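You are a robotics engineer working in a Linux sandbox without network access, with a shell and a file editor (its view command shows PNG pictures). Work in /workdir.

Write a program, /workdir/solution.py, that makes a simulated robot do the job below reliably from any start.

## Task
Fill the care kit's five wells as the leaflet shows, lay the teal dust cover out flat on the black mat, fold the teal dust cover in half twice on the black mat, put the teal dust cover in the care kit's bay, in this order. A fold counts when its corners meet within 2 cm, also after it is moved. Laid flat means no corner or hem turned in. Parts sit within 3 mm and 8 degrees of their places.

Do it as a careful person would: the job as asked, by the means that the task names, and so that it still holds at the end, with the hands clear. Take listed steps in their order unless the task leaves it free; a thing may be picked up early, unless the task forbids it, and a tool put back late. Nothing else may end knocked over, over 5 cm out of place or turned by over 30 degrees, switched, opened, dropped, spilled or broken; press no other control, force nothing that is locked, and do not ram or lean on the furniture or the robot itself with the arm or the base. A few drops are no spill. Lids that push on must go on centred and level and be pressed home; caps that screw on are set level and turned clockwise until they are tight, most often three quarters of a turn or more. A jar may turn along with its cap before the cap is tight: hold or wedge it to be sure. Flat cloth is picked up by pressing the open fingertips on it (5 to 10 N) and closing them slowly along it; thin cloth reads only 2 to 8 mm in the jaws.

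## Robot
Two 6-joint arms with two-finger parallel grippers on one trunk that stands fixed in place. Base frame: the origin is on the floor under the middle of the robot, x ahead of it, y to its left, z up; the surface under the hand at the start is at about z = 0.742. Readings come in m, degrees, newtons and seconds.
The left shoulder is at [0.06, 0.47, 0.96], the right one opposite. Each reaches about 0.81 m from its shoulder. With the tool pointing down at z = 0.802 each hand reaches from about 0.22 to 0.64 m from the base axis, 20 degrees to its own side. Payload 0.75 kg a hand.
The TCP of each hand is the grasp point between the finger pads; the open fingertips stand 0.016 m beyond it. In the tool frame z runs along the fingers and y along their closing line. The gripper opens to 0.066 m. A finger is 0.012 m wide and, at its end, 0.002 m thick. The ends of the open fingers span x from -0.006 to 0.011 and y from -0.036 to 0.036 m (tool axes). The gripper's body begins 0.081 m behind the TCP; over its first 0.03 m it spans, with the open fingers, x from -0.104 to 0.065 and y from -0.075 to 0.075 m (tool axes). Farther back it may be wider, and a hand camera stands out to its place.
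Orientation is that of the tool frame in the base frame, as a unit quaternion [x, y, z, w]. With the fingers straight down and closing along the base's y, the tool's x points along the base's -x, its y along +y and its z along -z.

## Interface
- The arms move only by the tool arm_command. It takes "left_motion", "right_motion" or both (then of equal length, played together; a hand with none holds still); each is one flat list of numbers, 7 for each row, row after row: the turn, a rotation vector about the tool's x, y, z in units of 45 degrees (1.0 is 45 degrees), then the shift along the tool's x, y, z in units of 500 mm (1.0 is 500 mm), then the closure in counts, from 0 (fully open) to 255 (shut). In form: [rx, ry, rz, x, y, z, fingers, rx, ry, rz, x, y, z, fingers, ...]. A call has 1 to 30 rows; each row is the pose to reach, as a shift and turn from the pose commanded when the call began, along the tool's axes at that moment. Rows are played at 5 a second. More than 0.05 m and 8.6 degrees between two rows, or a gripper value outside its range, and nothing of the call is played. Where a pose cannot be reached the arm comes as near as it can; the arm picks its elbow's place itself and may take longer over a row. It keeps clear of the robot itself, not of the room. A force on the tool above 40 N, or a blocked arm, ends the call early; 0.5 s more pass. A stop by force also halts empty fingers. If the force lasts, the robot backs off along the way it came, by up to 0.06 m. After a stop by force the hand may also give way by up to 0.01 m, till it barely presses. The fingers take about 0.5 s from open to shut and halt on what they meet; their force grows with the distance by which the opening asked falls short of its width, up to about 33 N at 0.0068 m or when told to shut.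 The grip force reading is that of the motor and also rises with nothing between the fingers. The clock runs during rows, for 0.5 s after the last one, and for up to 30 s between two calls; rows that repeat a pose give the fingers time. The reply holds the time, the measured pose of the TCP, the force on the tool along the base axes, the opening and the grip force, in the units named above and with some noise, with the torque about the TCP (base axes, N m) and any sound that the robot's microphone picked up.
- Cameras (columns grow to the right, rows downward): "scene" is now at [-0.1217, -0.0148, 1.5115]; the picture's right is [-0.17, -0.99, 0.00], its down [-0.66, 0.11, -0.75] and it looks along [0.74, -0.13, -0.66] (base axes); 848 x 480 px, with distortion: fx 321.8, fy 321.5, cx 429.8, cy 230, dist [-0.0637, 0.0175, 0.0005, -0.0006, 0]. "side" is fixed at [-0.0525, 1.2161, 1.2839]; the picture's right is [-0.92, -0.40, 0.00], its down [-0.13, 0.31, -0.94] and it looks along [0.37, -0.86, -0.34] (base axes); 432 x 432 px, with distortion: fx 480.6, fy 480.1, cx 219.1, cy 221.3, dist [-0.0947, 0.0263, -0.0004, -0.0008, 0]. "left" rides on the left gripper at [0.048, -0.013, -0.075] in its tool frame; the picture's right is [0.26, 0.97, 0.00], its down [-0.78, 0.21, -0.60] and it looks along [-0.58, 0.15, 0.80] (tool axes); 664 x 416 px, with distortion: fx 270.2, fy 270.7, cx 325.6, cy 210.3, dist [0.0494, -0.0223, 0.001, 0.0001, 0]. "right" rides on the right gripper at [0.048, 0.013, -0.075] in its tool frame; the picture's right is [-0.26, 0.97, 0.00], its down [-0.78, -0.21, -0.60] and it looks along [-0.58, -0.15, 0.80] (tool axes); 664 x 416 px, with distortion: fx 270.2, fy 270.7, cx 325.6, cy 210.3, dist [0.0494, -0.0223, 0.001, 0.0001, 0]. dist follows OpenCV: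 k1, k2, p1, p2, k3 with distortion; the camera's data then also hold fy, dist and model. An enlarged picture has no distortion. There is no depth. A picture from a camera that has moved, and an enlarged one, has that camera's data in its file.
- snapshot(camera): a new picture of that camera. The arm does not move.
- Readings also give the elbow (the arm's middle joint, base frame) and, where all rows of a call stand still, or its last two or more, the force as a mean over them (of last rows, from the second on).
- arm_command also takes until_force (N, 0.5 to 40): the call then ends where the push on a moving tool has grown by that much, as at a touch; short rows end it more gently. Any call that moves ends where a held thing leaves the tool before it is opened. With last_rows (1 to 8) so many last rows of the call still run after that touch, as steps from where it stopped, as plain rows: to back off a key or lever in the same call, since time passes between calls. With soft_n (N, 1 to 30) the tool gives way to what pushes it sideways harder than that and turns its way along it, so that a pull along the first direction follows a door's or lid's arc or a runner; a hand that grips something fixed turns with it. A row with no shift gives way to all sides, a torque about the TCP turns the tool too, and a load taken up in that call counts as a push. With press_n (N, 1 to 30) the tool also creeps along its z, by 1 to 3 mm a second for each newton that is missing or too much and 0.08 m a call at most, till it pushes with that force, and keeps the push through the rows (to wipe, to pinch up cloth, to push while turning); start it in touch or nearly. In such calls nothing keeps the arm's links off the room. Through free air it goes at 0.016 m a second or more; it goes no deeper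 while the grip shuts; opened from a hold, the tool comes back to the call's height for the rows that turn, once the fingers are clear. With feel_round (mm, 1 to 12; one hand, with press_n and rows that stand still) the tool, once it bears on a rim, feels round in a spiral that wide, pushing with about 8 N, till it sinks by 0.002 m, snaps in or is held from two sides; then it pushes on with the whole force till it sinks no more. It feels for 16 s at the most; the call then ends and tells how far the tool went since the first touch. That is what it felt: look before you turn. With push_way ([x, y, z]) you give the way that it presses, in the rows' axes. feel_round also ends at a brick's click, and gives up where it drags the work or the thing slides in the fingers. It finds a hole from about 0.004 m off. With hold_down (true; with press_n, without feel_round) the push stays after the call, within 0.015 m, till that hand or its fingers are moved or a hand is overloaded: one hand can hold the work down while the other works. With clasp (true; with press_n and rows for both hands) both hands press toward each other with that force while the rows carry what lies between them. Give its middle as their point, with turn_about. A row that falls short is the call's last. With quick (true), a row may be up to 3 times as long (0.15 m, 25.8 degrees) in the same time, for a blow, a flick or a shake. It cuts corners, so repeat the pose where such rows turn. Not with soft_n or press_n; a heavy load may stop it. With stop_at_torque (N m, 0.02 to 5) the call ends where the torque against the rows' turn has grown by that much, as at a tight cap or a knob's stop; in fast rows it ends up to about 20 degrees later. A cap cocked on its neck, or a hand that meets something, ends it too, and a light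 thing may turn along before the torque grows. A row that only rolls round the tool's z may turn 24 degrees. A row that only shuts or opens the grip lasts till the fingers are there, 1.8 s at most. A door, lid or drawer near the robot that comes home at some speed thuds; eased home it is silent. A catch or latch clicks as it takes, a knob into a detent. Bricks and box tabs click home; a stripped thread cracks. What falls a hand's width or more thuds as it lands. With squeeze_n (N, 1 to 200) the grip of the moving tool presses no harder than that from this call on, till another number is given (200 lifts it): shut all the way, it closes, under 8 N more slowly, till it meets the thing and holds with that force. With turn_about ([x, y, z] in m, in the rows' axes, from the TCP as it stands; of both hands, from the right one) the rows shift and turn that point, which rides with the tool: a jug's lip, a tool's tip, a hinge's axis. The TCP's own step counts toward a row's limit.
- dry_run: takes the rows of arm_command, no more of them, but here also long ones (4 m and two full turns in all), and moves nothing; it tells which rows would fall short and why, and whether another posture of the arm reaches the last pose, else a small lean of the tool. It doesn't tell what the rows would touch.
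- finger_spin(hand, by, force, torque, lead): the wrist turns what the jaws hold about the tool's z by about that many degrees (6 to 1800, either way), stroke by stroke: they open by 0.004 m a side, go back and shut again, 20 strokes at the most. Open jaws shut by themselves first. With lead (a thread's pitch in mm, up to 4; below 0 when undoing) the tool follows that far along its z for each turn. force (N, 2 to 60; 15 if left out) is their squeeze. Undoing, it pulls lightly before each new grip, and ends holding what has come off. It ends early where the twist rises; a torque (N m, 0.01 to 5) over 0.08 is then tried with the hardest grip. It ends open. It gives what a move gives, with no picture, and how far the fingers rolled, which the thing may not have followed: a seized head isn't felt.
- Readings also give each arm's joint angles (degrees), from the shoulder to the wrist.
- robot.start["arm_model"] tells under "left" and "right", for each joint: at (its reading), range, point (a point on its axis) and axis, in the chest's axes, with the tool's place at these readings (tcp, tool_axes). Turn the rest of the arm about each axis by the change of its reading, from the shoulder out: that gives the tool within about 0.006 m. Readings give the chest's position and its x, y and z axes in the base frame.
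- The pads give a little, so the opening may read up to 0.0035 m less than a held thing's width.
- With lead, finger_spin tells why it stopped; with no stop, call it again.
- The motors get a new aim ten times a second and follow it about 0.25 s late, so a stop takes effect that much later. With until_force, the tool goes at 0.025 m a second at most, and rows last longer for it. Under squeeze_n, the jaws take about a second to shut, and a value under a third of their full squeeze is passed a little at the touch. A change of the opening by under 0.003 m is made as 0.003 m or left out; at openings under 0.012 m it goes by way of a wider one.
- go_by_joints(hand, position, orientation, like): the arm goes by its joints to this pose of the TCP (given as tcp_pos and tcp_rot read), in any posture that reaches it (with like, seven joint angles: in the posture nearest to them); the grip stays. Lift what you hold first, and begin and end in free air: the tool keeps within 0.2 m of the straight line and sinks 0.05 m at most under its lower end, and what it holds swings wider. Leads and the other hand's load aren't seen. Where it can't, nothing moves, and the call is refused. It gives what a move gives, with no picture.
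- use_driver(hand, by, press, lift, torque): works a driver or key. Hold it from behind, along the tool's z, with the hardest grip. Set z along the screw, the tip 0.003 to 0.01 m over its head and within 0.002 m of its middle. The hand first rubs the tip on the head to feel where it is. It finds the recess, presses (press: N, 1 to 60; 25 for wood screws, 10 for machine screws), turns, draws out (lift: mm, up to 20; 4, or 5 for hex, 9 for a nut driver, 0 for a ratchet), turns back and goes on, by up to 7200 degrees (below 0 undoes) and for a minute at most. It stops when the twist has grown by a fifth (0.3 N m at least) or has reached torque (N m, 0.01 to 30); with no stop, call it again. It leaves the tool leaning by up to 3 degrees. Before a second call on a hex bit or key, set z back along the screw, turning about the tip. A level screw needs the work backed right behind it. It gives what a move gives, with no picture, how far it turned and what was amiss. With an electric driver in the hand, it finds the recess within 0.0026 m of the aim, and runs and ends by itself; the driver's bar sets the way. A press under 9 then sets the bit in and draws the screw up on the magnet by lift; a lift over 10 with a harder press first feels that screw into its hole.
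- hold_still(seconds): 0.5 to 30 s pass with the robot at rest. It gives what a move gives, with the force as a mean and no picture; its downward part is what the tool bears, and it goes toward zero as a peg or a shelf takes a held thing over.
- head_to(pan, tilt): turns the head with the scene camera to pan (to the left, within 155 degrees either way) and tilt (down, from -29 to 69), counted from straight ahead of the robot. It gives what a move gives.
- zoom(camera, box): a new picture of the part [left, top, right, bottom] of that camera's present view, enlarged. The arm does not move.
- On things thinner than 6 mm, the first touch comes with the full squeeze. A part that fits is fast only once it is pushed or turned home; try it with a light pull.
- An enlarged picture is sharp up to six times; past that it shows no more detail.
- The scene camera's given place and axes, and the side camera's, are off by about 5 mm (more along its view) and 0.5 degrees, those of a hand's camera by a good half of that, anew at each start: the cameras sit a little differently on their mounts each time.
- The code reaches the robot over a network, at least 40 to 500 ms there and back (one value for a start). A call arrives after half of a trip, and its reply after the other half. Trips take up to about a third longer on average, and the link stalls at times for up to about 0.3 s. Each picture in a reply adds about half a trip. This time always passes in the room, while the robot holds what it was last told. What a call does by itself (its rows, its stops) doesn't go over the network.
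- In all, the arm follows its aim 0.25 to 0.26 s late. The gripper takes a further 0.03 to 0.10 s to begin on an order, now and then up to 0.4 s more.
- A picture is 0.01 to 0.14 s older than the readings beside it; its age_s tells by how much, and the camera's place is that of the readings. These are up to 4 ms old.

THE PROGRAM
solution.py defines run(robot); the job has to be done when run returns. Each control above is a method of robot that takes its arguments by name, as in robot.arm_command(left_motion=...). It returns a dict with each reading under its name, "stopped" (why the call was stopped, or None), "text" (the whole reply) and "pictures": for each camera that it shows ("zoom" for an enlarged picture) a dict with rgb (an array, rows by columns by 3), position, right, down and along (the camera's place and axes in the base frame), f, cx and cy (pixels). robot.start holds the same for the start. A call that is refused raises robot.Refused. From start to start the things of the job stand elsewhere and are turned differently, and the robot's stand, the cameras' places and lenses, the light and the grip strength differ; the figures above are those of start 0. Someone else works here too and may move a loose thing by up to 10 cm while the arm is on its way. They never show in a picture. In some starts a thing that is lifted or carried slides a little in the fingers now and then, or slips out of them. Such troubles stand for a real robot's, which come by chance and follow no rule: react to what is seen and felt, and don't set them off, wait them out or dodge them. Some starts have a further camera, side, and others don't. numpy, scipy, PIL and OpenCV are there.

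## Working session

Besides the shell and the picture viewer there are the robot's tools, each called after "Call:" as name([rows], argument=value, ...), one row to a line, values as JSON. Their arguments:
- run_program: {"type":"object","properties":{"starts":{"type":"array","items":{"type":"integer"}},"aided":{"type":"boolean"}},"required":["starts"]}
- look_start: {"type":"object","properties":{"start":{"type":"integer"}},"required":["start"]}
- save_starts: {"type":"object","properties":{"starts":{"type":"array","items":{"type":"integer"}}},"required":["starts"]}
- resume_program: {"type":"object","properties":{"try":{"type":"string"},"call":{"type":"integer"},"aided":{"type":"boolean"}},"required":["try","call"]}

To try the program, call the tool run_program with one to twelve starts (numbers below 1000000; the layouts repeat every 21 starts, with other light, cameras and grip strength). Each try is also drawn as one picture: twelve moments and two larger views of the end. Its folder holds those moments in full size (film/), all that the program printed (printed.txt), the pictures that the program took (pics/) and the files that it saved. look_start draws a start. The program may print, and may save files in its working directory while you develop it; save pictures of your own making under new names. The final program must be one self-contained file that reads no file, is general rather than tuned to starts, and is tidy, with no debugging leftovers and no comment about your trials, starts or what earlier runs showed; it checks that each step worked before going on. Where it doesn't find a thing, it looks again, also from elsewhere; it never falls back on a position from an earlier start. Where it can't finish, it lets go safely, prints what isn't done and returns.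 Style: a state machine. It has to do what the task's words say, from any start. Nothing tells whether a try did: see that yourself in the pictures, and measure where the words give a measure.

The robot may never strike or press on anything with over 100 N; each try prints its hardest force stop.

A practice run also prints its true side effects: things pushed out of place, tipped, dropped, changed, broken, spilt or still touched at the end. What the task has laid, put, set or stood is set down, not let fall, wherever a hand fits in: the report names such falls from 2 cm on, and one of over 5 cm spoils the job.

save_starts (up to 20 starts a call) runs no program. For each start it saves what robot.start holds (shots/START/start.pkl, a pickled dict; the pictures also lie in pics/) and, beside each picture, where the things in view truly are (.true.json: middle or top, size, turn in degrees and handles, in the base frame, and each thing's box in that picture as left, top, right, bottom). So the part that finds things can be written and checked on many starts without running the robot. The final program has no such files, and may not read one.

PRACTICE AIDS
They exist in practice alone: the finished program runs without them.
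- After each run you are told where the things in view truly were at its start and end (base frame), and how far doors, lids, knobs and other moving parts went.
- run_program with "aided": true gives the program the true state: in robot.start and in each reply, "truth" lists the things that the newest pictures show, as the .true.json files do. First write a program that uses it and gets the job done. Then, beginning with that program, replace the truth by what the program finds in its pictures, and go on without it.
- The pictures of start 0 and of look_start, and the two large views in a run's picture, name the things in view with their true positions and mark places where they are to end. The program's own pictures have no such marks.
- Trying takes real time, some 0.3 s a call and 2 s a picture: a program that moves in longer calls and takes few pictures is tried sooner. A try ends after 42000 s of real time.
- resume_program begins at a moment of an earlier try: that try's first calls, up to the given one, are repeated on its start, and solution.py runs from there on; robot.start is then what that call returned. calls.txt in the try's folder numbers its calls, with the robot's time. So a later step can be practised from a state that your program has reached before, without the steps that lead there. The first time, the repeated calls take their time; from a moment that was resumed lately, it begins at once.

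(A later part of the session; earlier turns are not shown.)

```bash
cd /workdir; wc -l dev/p*.py dev/exp3[5-8].py dev/devkit.py; cat dev/mk.sh
```

```text
   167 dev/p1_base.py
   324 dev/p2_arm.py
   181 dev/p3_survey.py
   138 dev/p4_plan.py
   238 dev/p5_items.py
   157 dev/p6_cloth.py
   119 dev/p7_moves.py
   201 dev/p7_pinch.py
   644 dev/p8_job.py
    12 dev/pk.py
    21 dev/exp35.py
    85 dev/exp36.py
    30 dev/exp37.py
   112 dev/exp38.py
   165 dev/devkit.py
  2594 total
#!/bin/sh
cd /workdir/dev; cat p[0-8]*.py devkit.py "$@" > ../solution.py; python3 -m py_compile ../solution.py && echo built
```

```bash
cd /workdir/dev; cat exp36.py exp37.py exp38.py
```

```text
ANG=12; OVER=.03; HD=-106; HD1=-62; DIP1=45; ROLL=180; DIP=50; YAW=108; LIFT=.22; GE=.024; GN=.026; DE=0.; DN=-.002
def sgn(self): return 1 if self.mat.centre[1]>0 else -1
def roles(self): return ('left','right') if sgn(self)>0 else ('right','left')   # corner hand, crease hand
def drape2(self,goal,back,turn):
    rig=self.rig; start=(rig['left'].tip+rig['right'].tip)[:2]/2
    carry(rig,held_path(rig,self.pinches,[(start,.1,0)]),.1); hook('half',self)
    for p in self.pinches.values(): p.tilt=0
    carry(rig,held_path(rig,self.pinches,[(start,.18,0),(start/2+goal/2+.09*back,.18,turn/2),(goal+.2*back,.175,turn)]),.11)
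    rig.wait(.6); hook('hanging',self)
    steps=((.2,.16),(.19,.143),(.16,.127),(.115,.105),(.065,.072),(.024,.034),(.007,.013),(0,.007))
    carry(rig,held_path(rig,self.pinches,[(goal+a*back,z,turn) for a,z in steps]),.08); gaps(self,'laid')
def fold_once(self):
    cloth,(x,y),s=self.cloth,self.mat.centre,sgn(self)
    box,corners,options=cloth.box(),cloth.corners(),{}
    across,along=unit(box[1]-box[0]),unit(box[0]-box[3])
    for name,ends in zip(HANDS,(corners[:2],corners[:1:-1])):
        out=SIDE[name]*along
        hems=[cloth.edge(end-.06*out,sign*across) for end,sign in zip(ends,(-1,1))]
        middle=cloth.edge(np.mean(hems,0)+.06*out+.002*across,out)
        options[name]=[p for p in pinch_options(self.rig[name],middle-.014*out,heading(across),.052,(1,1),0,self.blocks) if wrap(p.azimuth)*s>0]
    self.pinches=self.take_best(options)
    if self.pinches is None: return 'inspect'
    hook('ridge',self,self.pinches)
    far,near=roles(self); line=self.pinches[far].point-self.pinches[near].point
    ey=way(ANG*s); ex=s*normal_of(ey)
    corner=np.array([x-.23-OVER,.15*s])
    drape2(self,corner-.143*ex+(.016+length(line)/2)*ey,ex,ANG*s-heading(line))
    return 'take_corner'
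Job.fold_once=fold_once
def corner_axes(s,hd,roll,dip=45): return attitude(hd*s,90-dip)@rot([0,0,-s*math.radians(90+roll)])
def flat(tip,A,opening): return tip_pose(np.asarray(tip)+A[:,1]*np.sign(A[2,1])*opening/2,A)
def strip_pic(self,tag):
    keep(self,self.rig.enlarge(at([[.21,-.1],[.21,.3],[.7,-.1],[.7,.3]],MAT_Z)*[1,sgn(self),1]),tag)
def corner_near(self,guess,u,v,tag):
    cam=keep(self,self.rig.enlarge(at([guess+a*u+b*v for a in(-.12,.06) for b in(-.19,.06)],MAT_Z)),tag)
    cloth=find_cloth(cam,MAT_Z+.003)
    return u*(cloth.edge(guess-.04*v,u)@u)+v*(cloth.edge(guess-.045*u,v)@v)
def take_corner(self):
    rig,s=self.rig,sgn(self); h,k=roles(self); arm=rig[h]
    M=rig[k].tip[:2]; ey=unit(arm.tip[:2]-M); ex=s*normal_of(ey)
    let_go(rig,{h:-ex},.04)
    C0=M-.016*ey+.145*ex; C=corner_near(self,C0,-ey,ex,'near'); G=C+GE*ey-GN*ex; print('C0',C0,'C',C,'G',G,corners_txt(rig.robot)); edge=self.mat.centre[0]-.23
    rig.move({k:[tip_pose(rig[k].tip,rot(at(ey,0)*s*math.radians(16))@rig[k].pose[1])]})
    A=corner_axes(s,HD,0,DIP); out=np.array([0,.055*s]); W=.05; U=np.array([edge-.023,G[1]]); low=MAT_Z-.014
    travel(rig,{h:flat(at(U+out,MAT_Z+.03),A,W)},self.blocks,W)
    keep(self,rig.look(h),'eye')
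    rig.move({h:[flat(at(U+out,low),A,W),flat(at(U,low),A,W)]},.05); status(rig,h,flat(at(U,low),A,W),'under')
    rig.move({h:[flat(at((U+G)/2,MAT_Z-.003),A,W),flat(at(G,MAT_Z+.002),A,W)]},.04)
    rig.move({h:[flat(at(G,MAT_Z+.004),A,0)]},.03,opening=0.); rig.jaws([h],0.)
    status(rig,h,flat(at(G,MAT_Z),A,0),'shut'); keep(self,rig.look(h),'shut'); gaps(self,'gripped')
    self.F=M,ex,ey,G
    return 'fold_twice'
Job.take_corner=take_corner
def fold_twice(self):
    rig,s=self.rig,sgn(self); h,k=roles(self); M,ex,ey,G=self.F; az0=azimuth_of(rig[k].pose[1]); g=np.array([(G-M)@ey,(G-M)@ex]); x,y=self.mat.centre
    def pose(m,z,turn,e,zk=0):
        n=s*normal_of(e); lean=np.interp(turn,[0,.5,1],[16,35,12])
        return {k:leaned(rig[k],at(m,MAT_Z+z+zk),rot(at(e,0)*s*math.radians(lean))@attitude(az0-s*YAW*min(1,1.25*turn)),.585),
                h:leaned(rig[h],at(m+g[0]*(1-2*turn)*e+(g[1]-.003*math.sin(turn*math.pi))*n,MAT_Z+z),corner_axes(s,HD+(HD1-HD)*turn,ROLL*turn,DIP+(DIP1-DIP)*turn),.585)}
    def go(steps,v=.1):
        P=[pose(*r) for r in steps]; carry(rig,{n:[p[n] for p in P] for n in HANDS},v)
    side=-.02*ex
    go([(M+.01*ey,.035,.03,ey),(M+.02*ey+side/2,.11,.2,ey),(M+.012*ey+side,LIFT,.36,ey)])
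    gaps(self,'lifted'); go([(M+.04*ey+side,LIFT-.02,.42,ey)]); gaps(self,'drawn'); strip_pic(self,'drawn')
    T=own(rig.robot); tail=corner_near(self,M+.29*ey+.145*ex-.005*ex,ey,ex,'tail'); print('tail',tail,'true',T[np.argsort(T[:,2])[:2]].tolist())
    e=unit(tail-g[1]*ex-GN*ex-(M+side)); n=s*normal_of(e); Gt=tail-(GE+DE)*e-(GN+DN)*n
    goal=Gt+g[0]*e-g[1]*n; O=goal-.204*e; print('e',heading(e),'O',O,'goal',goal)
    go([(O+a*e,z,t,e,zk) for a,z,t,zk in((.03,.17,.55,0),(.08,.125,.68,0),(.13,.078,.81,.003),(.165,.042,.92,.007),(.186,.019,1,.01),(.204,.009,1,.012))],.085)
    gaps(self,'landed'); print('goal',goal,'tips',rig[k].tip,rig[h].tip); strip_pic(self,'landed'); keep(self,rig.look(h),'landedh')
    tip,A=rig[h].tip,rig[h].pose[1]; out=-at(unit(A[:2,2]),0)
    rig.move({h:[flat(tip,A,.016)]},.02,opening=.016); gaps(self,'opened')
    rig.move({h:[flat(tip+.035*out,A,.016),flat(tip+.05*out+.05*UP,A,.016)]},.05); gaps(self,'drawn out')
    rig.move({h:[tip_pose(tip+.08*out+.14*UP,corner_axes(s,-70,110,65))]})
    let_go(rig,{k:-n},.04); self.park(); strip_pic(self,'packet'); gaps(self,'packet')
    return None
Job.fold_twice=fold_twice
def run(robot):
    global JOB
    spy,job,rig=quick_setup(robot); JOB=job; PICS.clear()
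    if robot.start['t']==0:
        job.blocks=dev_blocks(job); drive(job,'inspect',spy.t+330,('smooth',))
        if not job.lies_flat(job.cloth): return
        state='smooth'
    else: rig.look('scene'); state=job.kw['state']
    drive(job,state,spy.t+200,('recover','inspect'))
def scoop(self,opening):
    rig, cloth = self.rig, self.see_folded(PACKET, "packet")
    middle, out, sides = cloth.rectangle()
    out = -out * np.sign(out[0])
    near = middle + out * (sides[1] / 2 - 0.04)
    near = np.mean([cloth.edge(near + side * sides[0] / 2, side) for side in (normal_of(out), -normal_of(out))], 0)
    spot = cloth.edge(near + 0.03 * out, out)
    jaw=max(heading(out)%360,rig['right'].bearing(spot)+127)
    options = pinch_options(rig["right"], spot - way(jaw) * (opening / 2 - 0.008), jaw, opening, (4, 0), -1, self.blocks)
    pinches = self.take_best({"right": (plan for plan in options if wrap(plan.azimuth)<0)})
    gaps(self,'scooped'); keep(self,rig.look('right'),'scooped'); return pinches,out,jaw
def stow(self):
    rig=self.rig; pinches,out,jaw=scoop(self,MODE[1])
    if pinches is None: return 'stow'
    start,(x,y)=pinches['right'].shut(),self.kit.bay
    def go(steps,tag,v=.09): carry(rig,held_path(rig,pinches,steps),v); gaps(self,tag)
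    turn=270-jaw; x-=.015; sweep=270-heading(out)%360
    H=MODE[0]; p=start+.04*out; steps=[(p,.03,0)]
    for k in(.25,.5,.75,1): p=p+.035*way(heading(out)+sweep*(k*1.1+.2)); steps.append((p,.03+(H-.03)*k,turn*k))
    go(steps,'turned')
    go([([x,y+.17],H,turn)],'rim')
    keep(self,rig.enlarge(at([[.3,y-.1],[.3,y+.5],[.65,y-.1],[.65,y+.5]],MAT_Z)),'turned')
    go([([x,y+.04],H,turn)],'half')
    go([([x,y+a],z,turn) for a,z in((-.03,H),(-.06,.045),(-.076,.025),(-.08,.008))],'laid')
    let_go(rig,{'right':np.zeros(2)},.025); self.park(); hook('bay',self)
Job.stow=stow
def run(robot):
    global JOB,MODE
    spy,job,rig=quick_setup(robot); JOB=job; PICS.clear(); rig.look('scene'); MODE=[(.06,.04),(.085,.04),(.06,.034)][variant('stow37c')%3]; print('MODE',MODE)
    drive(job,'stow',spy.t+100,('recover','inspect'))
ANG=12; OVER=.03; HD=-106; HD1=-62; DIP1=45; ROLL=180; DIP=50; YAW=108; LIFT=.232; GE=.024; GN=.026; DE=0.; DN=-.002
def sgn(self): return 1 if self.mat.centre[1]>0 else -1
def roles(self): return ('left','right') if sgn(self)>0 else ('right','left')   # corner hand, crease hand
def drape2(self,goal,back,turn):
    rig=self.rig; start=(rig['left'].tip+rig['right'].tip)[:2]/2
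    carry(rig,held_path(rig,self.pinches,[(start,.1,0)]),.1); hook('half',self)
    for p in self.pinches.values(): p.tilt=0
    carry(rig,held_path(rig,self.pinches,[(start,.18,0),(start/2+goal/2+.09*back,.18,turn/2),(goal+.2*back,.175,turn)]),.11)
    rig.wait(.6); hook('hanging',self)
    steps=((.2,.16),(.19,.143),(.16,.127),(.115,.105),(.065,.072),(.024,.034),(.007,.013),(0,.007))
    carry(rig,held_path(rig,self.pinches,[(goal+a*back,z,turn) for a,z in steps]),.08); gaps(self,'laid')
def fold_once(self):
    cloth,(x,y),s=self.cloth,self.mat.centre,sgn(self)
    box,corners,options=cloth.box(),cloth.corners(),{}
    across,along=unit(box[1]-box[0]),unit(box[0]-box[3])
    for name,ends in zip(HANDS,(corners[:2],corners[:1:-1])):
        out=SIDE[name]*along
        hems=[cloth.edge(end-.06*out,sign*across) for end,sign in zip(ends,(-1,1))]
        middle=cloth.edge(np.mean(hems,0)+.06*out+.002*across,out)
        options[name]=[p for p in pinch_options(self.rig[name],middle-.014*out,heading(across),.052,(1,1),0,self.blocks) if wrap(p.azimuth)*s>0]
    self.pinches=self.take_best(options)
    if self.pinches is None: return 'inspect'
    hook('ridge',self,self.pinches)
    far,near=roles(self); line=self.pinches[far].point-self.pinches[near].point
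    ey=way(ANG*s); ex=s*normal_of(ey)
    corner=np.array([x-.23-OVER,.15*s])
    drape2(self,corner-.143*ex+(.016+length(line)/2)*ey,ex,ANG*s-heading(line))
    return 'take_corner'
Job.fold_once=fold_once
def corner_axes(s,hd,roll,dip=45): return attitude(hd*s,90-dip)@rot([0,0,-s*math.radians(90+roll)])
def flat(tip,A,opening): return tip_pose(np.asarray(tip)+A[:,1]*np.sign(A[2,1])*opening/2,A)
def strip_pic(self,tag):
    keep(self,self.rig.enlarge(at([[.21,-.1],[.21,.3],[.7,-.1],[.7,.3]],MAT_Z)*[1,sgn(self),1]),tag)
def corner_near(self,guess,u,v,tag):
    cam=keep(self,self.rig.enlarge(at([guess+a*u+b*v for a in(-.12,.06) for b in(-.19,.06)],MAT_Z)),tag)
    cloth=find_cloth(cam,MAT_Z+.003)
    return u*(cloth.edge(guess-.04*v,u)@u)+v*(cloth.edge(guess-.045*u,v)@v)
def take_corner(self):
    rig,s=self.rig,sgn(self); h,k=roles(self); arm=rig[h]
    M=rig[k].tip[:2]; ey=unit(arm.tip[:2]-M); ex=s*normal_of(ey)
    let_go(rig,{h:-ex},.04)
    C0=M-.016*ey+.145*ex; C=corner_near(self,C0,-ey,ex,'near'); G=C+GE*ey-GN*ex; print('C0',C0,'C',C,'G',G,corners_txt(rig.robot)); edge=self.mat.centre[0]-.23
    rig.move({k:[tip_pose(rig[k].tip,rot(at(ey,0)*s*math.radians(16))@rig[k].pose[1])]})
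    A=corner_axes(s,HD,0,DIP); out=np.array([0,.055*s]); W=.05; U=np.array([edge-.023,G[1]]); low=MAT_Z-.014
    travel(rig,{h:flat(at(U+out,MAT_Z+.03),A,W)},self.blocks,W)
    keep(self,rig.look(h),'eye')
    rig.move({h:[flat(at(U+out,low),A,W),flat(at(U,low),A,W)]},.05); status(rig,h,flat(at(U,low),A,W),'under')
    rig.move({h:[flat(at((U+G)/2,MAT_Z-.003),A,W),flat(at(G,MAT_Z+.002),A,W)]},.04)
    rig.move({h:[flat(at(G,MAT_Z+.004),A,0)]},.03,opening=0.); rig.jaws([h],0.)
    status(rig,h,flat(at(G,MAT_Z),A,0),'shut'); keep(self,rig.look(h),'shut'); gaps(self,'gripped')
    self.F=M,ex,ey,G
    return 'fold_twice'
Job.take_corner=take_corner
def fold_twice(self):
    rig,s=self.rig,sgn(self); h,k=roles(self); M,ex,ey,G=self.F; az0=azimuth_of(rig[k].pose[1]); g=np.array([(G-M)@ey,(G-M)@ex]); x,y=self.mat.centre
    def pose(m,z,turn,e,zk=0):
        n=s*normal_of(e); lean=np.interp(turn,[0,.5,1],[16,35,12])
        return {k:leaned(rig[k],at(m,MAT_Z+z+zk),rot(at(e,0)*s*math.radians(lean))@attitude(az0-s*YAW*min(1,1.25*turn)),.585),
                h:leaned(rig[h],at(m+g[0]*(1-2*turn)*e+(g[1]-.003*math.sin(turn*math.pi))*n,MAT_Z+z),corner_axes(s,HD+(HD1-HD)*turn,ROLL*turn,DIP+(DIP1-DIP)*turn),.585)}
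    def go(steps,v=.1):
        P=[pose(*r) for r in steps]; carry(rig,{n:[p[n] for p in P] for n in HANDS},v)
    side=-.02*ex
    go([(M+.01*ey,.035,.03,ey),(M+.02*ey+side/2,.11,.2,ey),(M+.012*ey+side,LIFT,.36,ey)])
    gaps(self,'lifted'); go([(M+.04*ey+side,LIFT-.02,.42,ey)]); gaps(self,'drawn'); strip_pic(self,'drawn')
    T=own(rig.robot); tail=corner_near(self,M+.29*ey+.145*ex-.005*ex,ey,ex,'tail'); print('tail',tail,'true',T[np.argsort(T[:,2])[:2]].tolist())
    e=unit(tail-g[1]*ex-GN*ex-(M+side)); n=s*normal_of(e); Gt=tail-(GE+DE)*e-(GN+DN)*n
    goal=Gt+g[0]*e-g[1]*n; O=goal-.204*e; print('e',heading(e),'O',O,'goal',goal)
    go([(O+a*e,z,t,e,zk) for a,z,t,zk in((.03,.17,.55,0),(.08,.125,.68,0),(.13,.078,.81,.003),(.165,.042,.92,.007),(.186,.019,1,.012),(.204,.009,1,.015))],.085)
    gaps(self,'landed'); print('goal',goal,'tips',rig[k].tip,rig[h].tip); strip_pic(self,'landed'); keep(self,rig.look(h),'landedh')
    tip,A=rig[h].tip,rig[h].pose[1]; out=-at(unit(A[:2,2]),0)
    rig.move({h:[flat(tip,A,.016)]},.02,opening=.016); gaps(self,'opened')
    rig.move({h:[flat(tip+.035*out,A,.016),flat(tip+.05*out+.05*UP,A,.016)]},.05); gaps(self,'drawn out')
    rig.move({h:[tip_pose(tip+.08*out+.14*UP,corner_axes(s,-70,110,65))]})
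    let_go(rig,{k:-n},.04); self.park()
    return 'stow'
Job.fold_twice=fold_twice
MODE=(.07,.035)
def scoop(self,opening):
    rig, cloth = self.rig, self.see_folded(PACKET, "packet")
    middle, out, sides = cloth.rectangle()
    out = -out * np.sign(out[0])
    near = middle + out * (sides[1] / 2 - 0.04)
    near = np.mean([cloth.edge(near + side * sides[0] / 2, side) for side in (normal_of(out), -normal_of(out))], 0)
    spot = cloth.edge(near + 0.03 * out, out)
    jaw=max(heading(out)%360,rig['right'].bearing(spot)+127)
    options = pinch_options(rig["right"], spot - way(jaw) * (opening / 2 - 0.008), jaw, opening, (4, 0), -1, self.blocks)
    pinches = self.take_best({"right": (plan for plan in options if wrap(plan.azimuth)<0)})
    gaps(self,'scooped'); keep(self,rig.look('right'),'scooped'); return pinches,out,jaw
def stow(self):
    rig=self.rig; pinches,out,jaw=scoop(self,MODE[1])
    if pinches is None: return 'stow'
    start,(x,y)=pinches['right'].shut(),self.kit.bay
    def go(steps,tag,v=.09): carry(rig,held_path(rig,pinches,steps),v); gaps(self,tag)
    turn=270-jaw; x-=.025; sweep=270-heading(out)%360
    H=MODE[0]; p=start+.04*out; steps=[(p,.03,0)]
    for k in(.25,.5,.75,1): p=p+.035*way(heading(out)+sweep*(k*1.1+.2)); steps.append((p,.03+(H-.03)*k,turn*k))
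    go(steps,'turned')
    go([([x,y+.17],H,turn)],'rim')
    keep(self,rig.enlarge(at([[.3,y-.1],[.3,y+.5],[.65,y-.1],[.65,y+.5]],MAT_Z)),'turned')
    go([([x,y+.04],H,turn)],'half')
    go([([x,y+a],z,turn) for a,z in((-.03,H),(-.07,.048),(-.088,.025),(-.092,.008))],'laid')
    let_go(rig,{'right':np.zeros(2)},.025); self.park(); hook('bay',self)
Job.stow=stow
def run(robot):
    global JOB
    spy,job,rig=quick_setup(robot); JOB=job; PICS.clear()
    if robot.start['t']==0:
        job.blocks=dev_blocks(job); drive(job,'inspect',spy.t+330,('smooth',))
        if not job.lies_flat(job.cloth): return
        state='smooth'
    else: rig.look('scene'); state=job.kw['state']
    drive(job,state,spy.t+220,('recover','inspect'))
```

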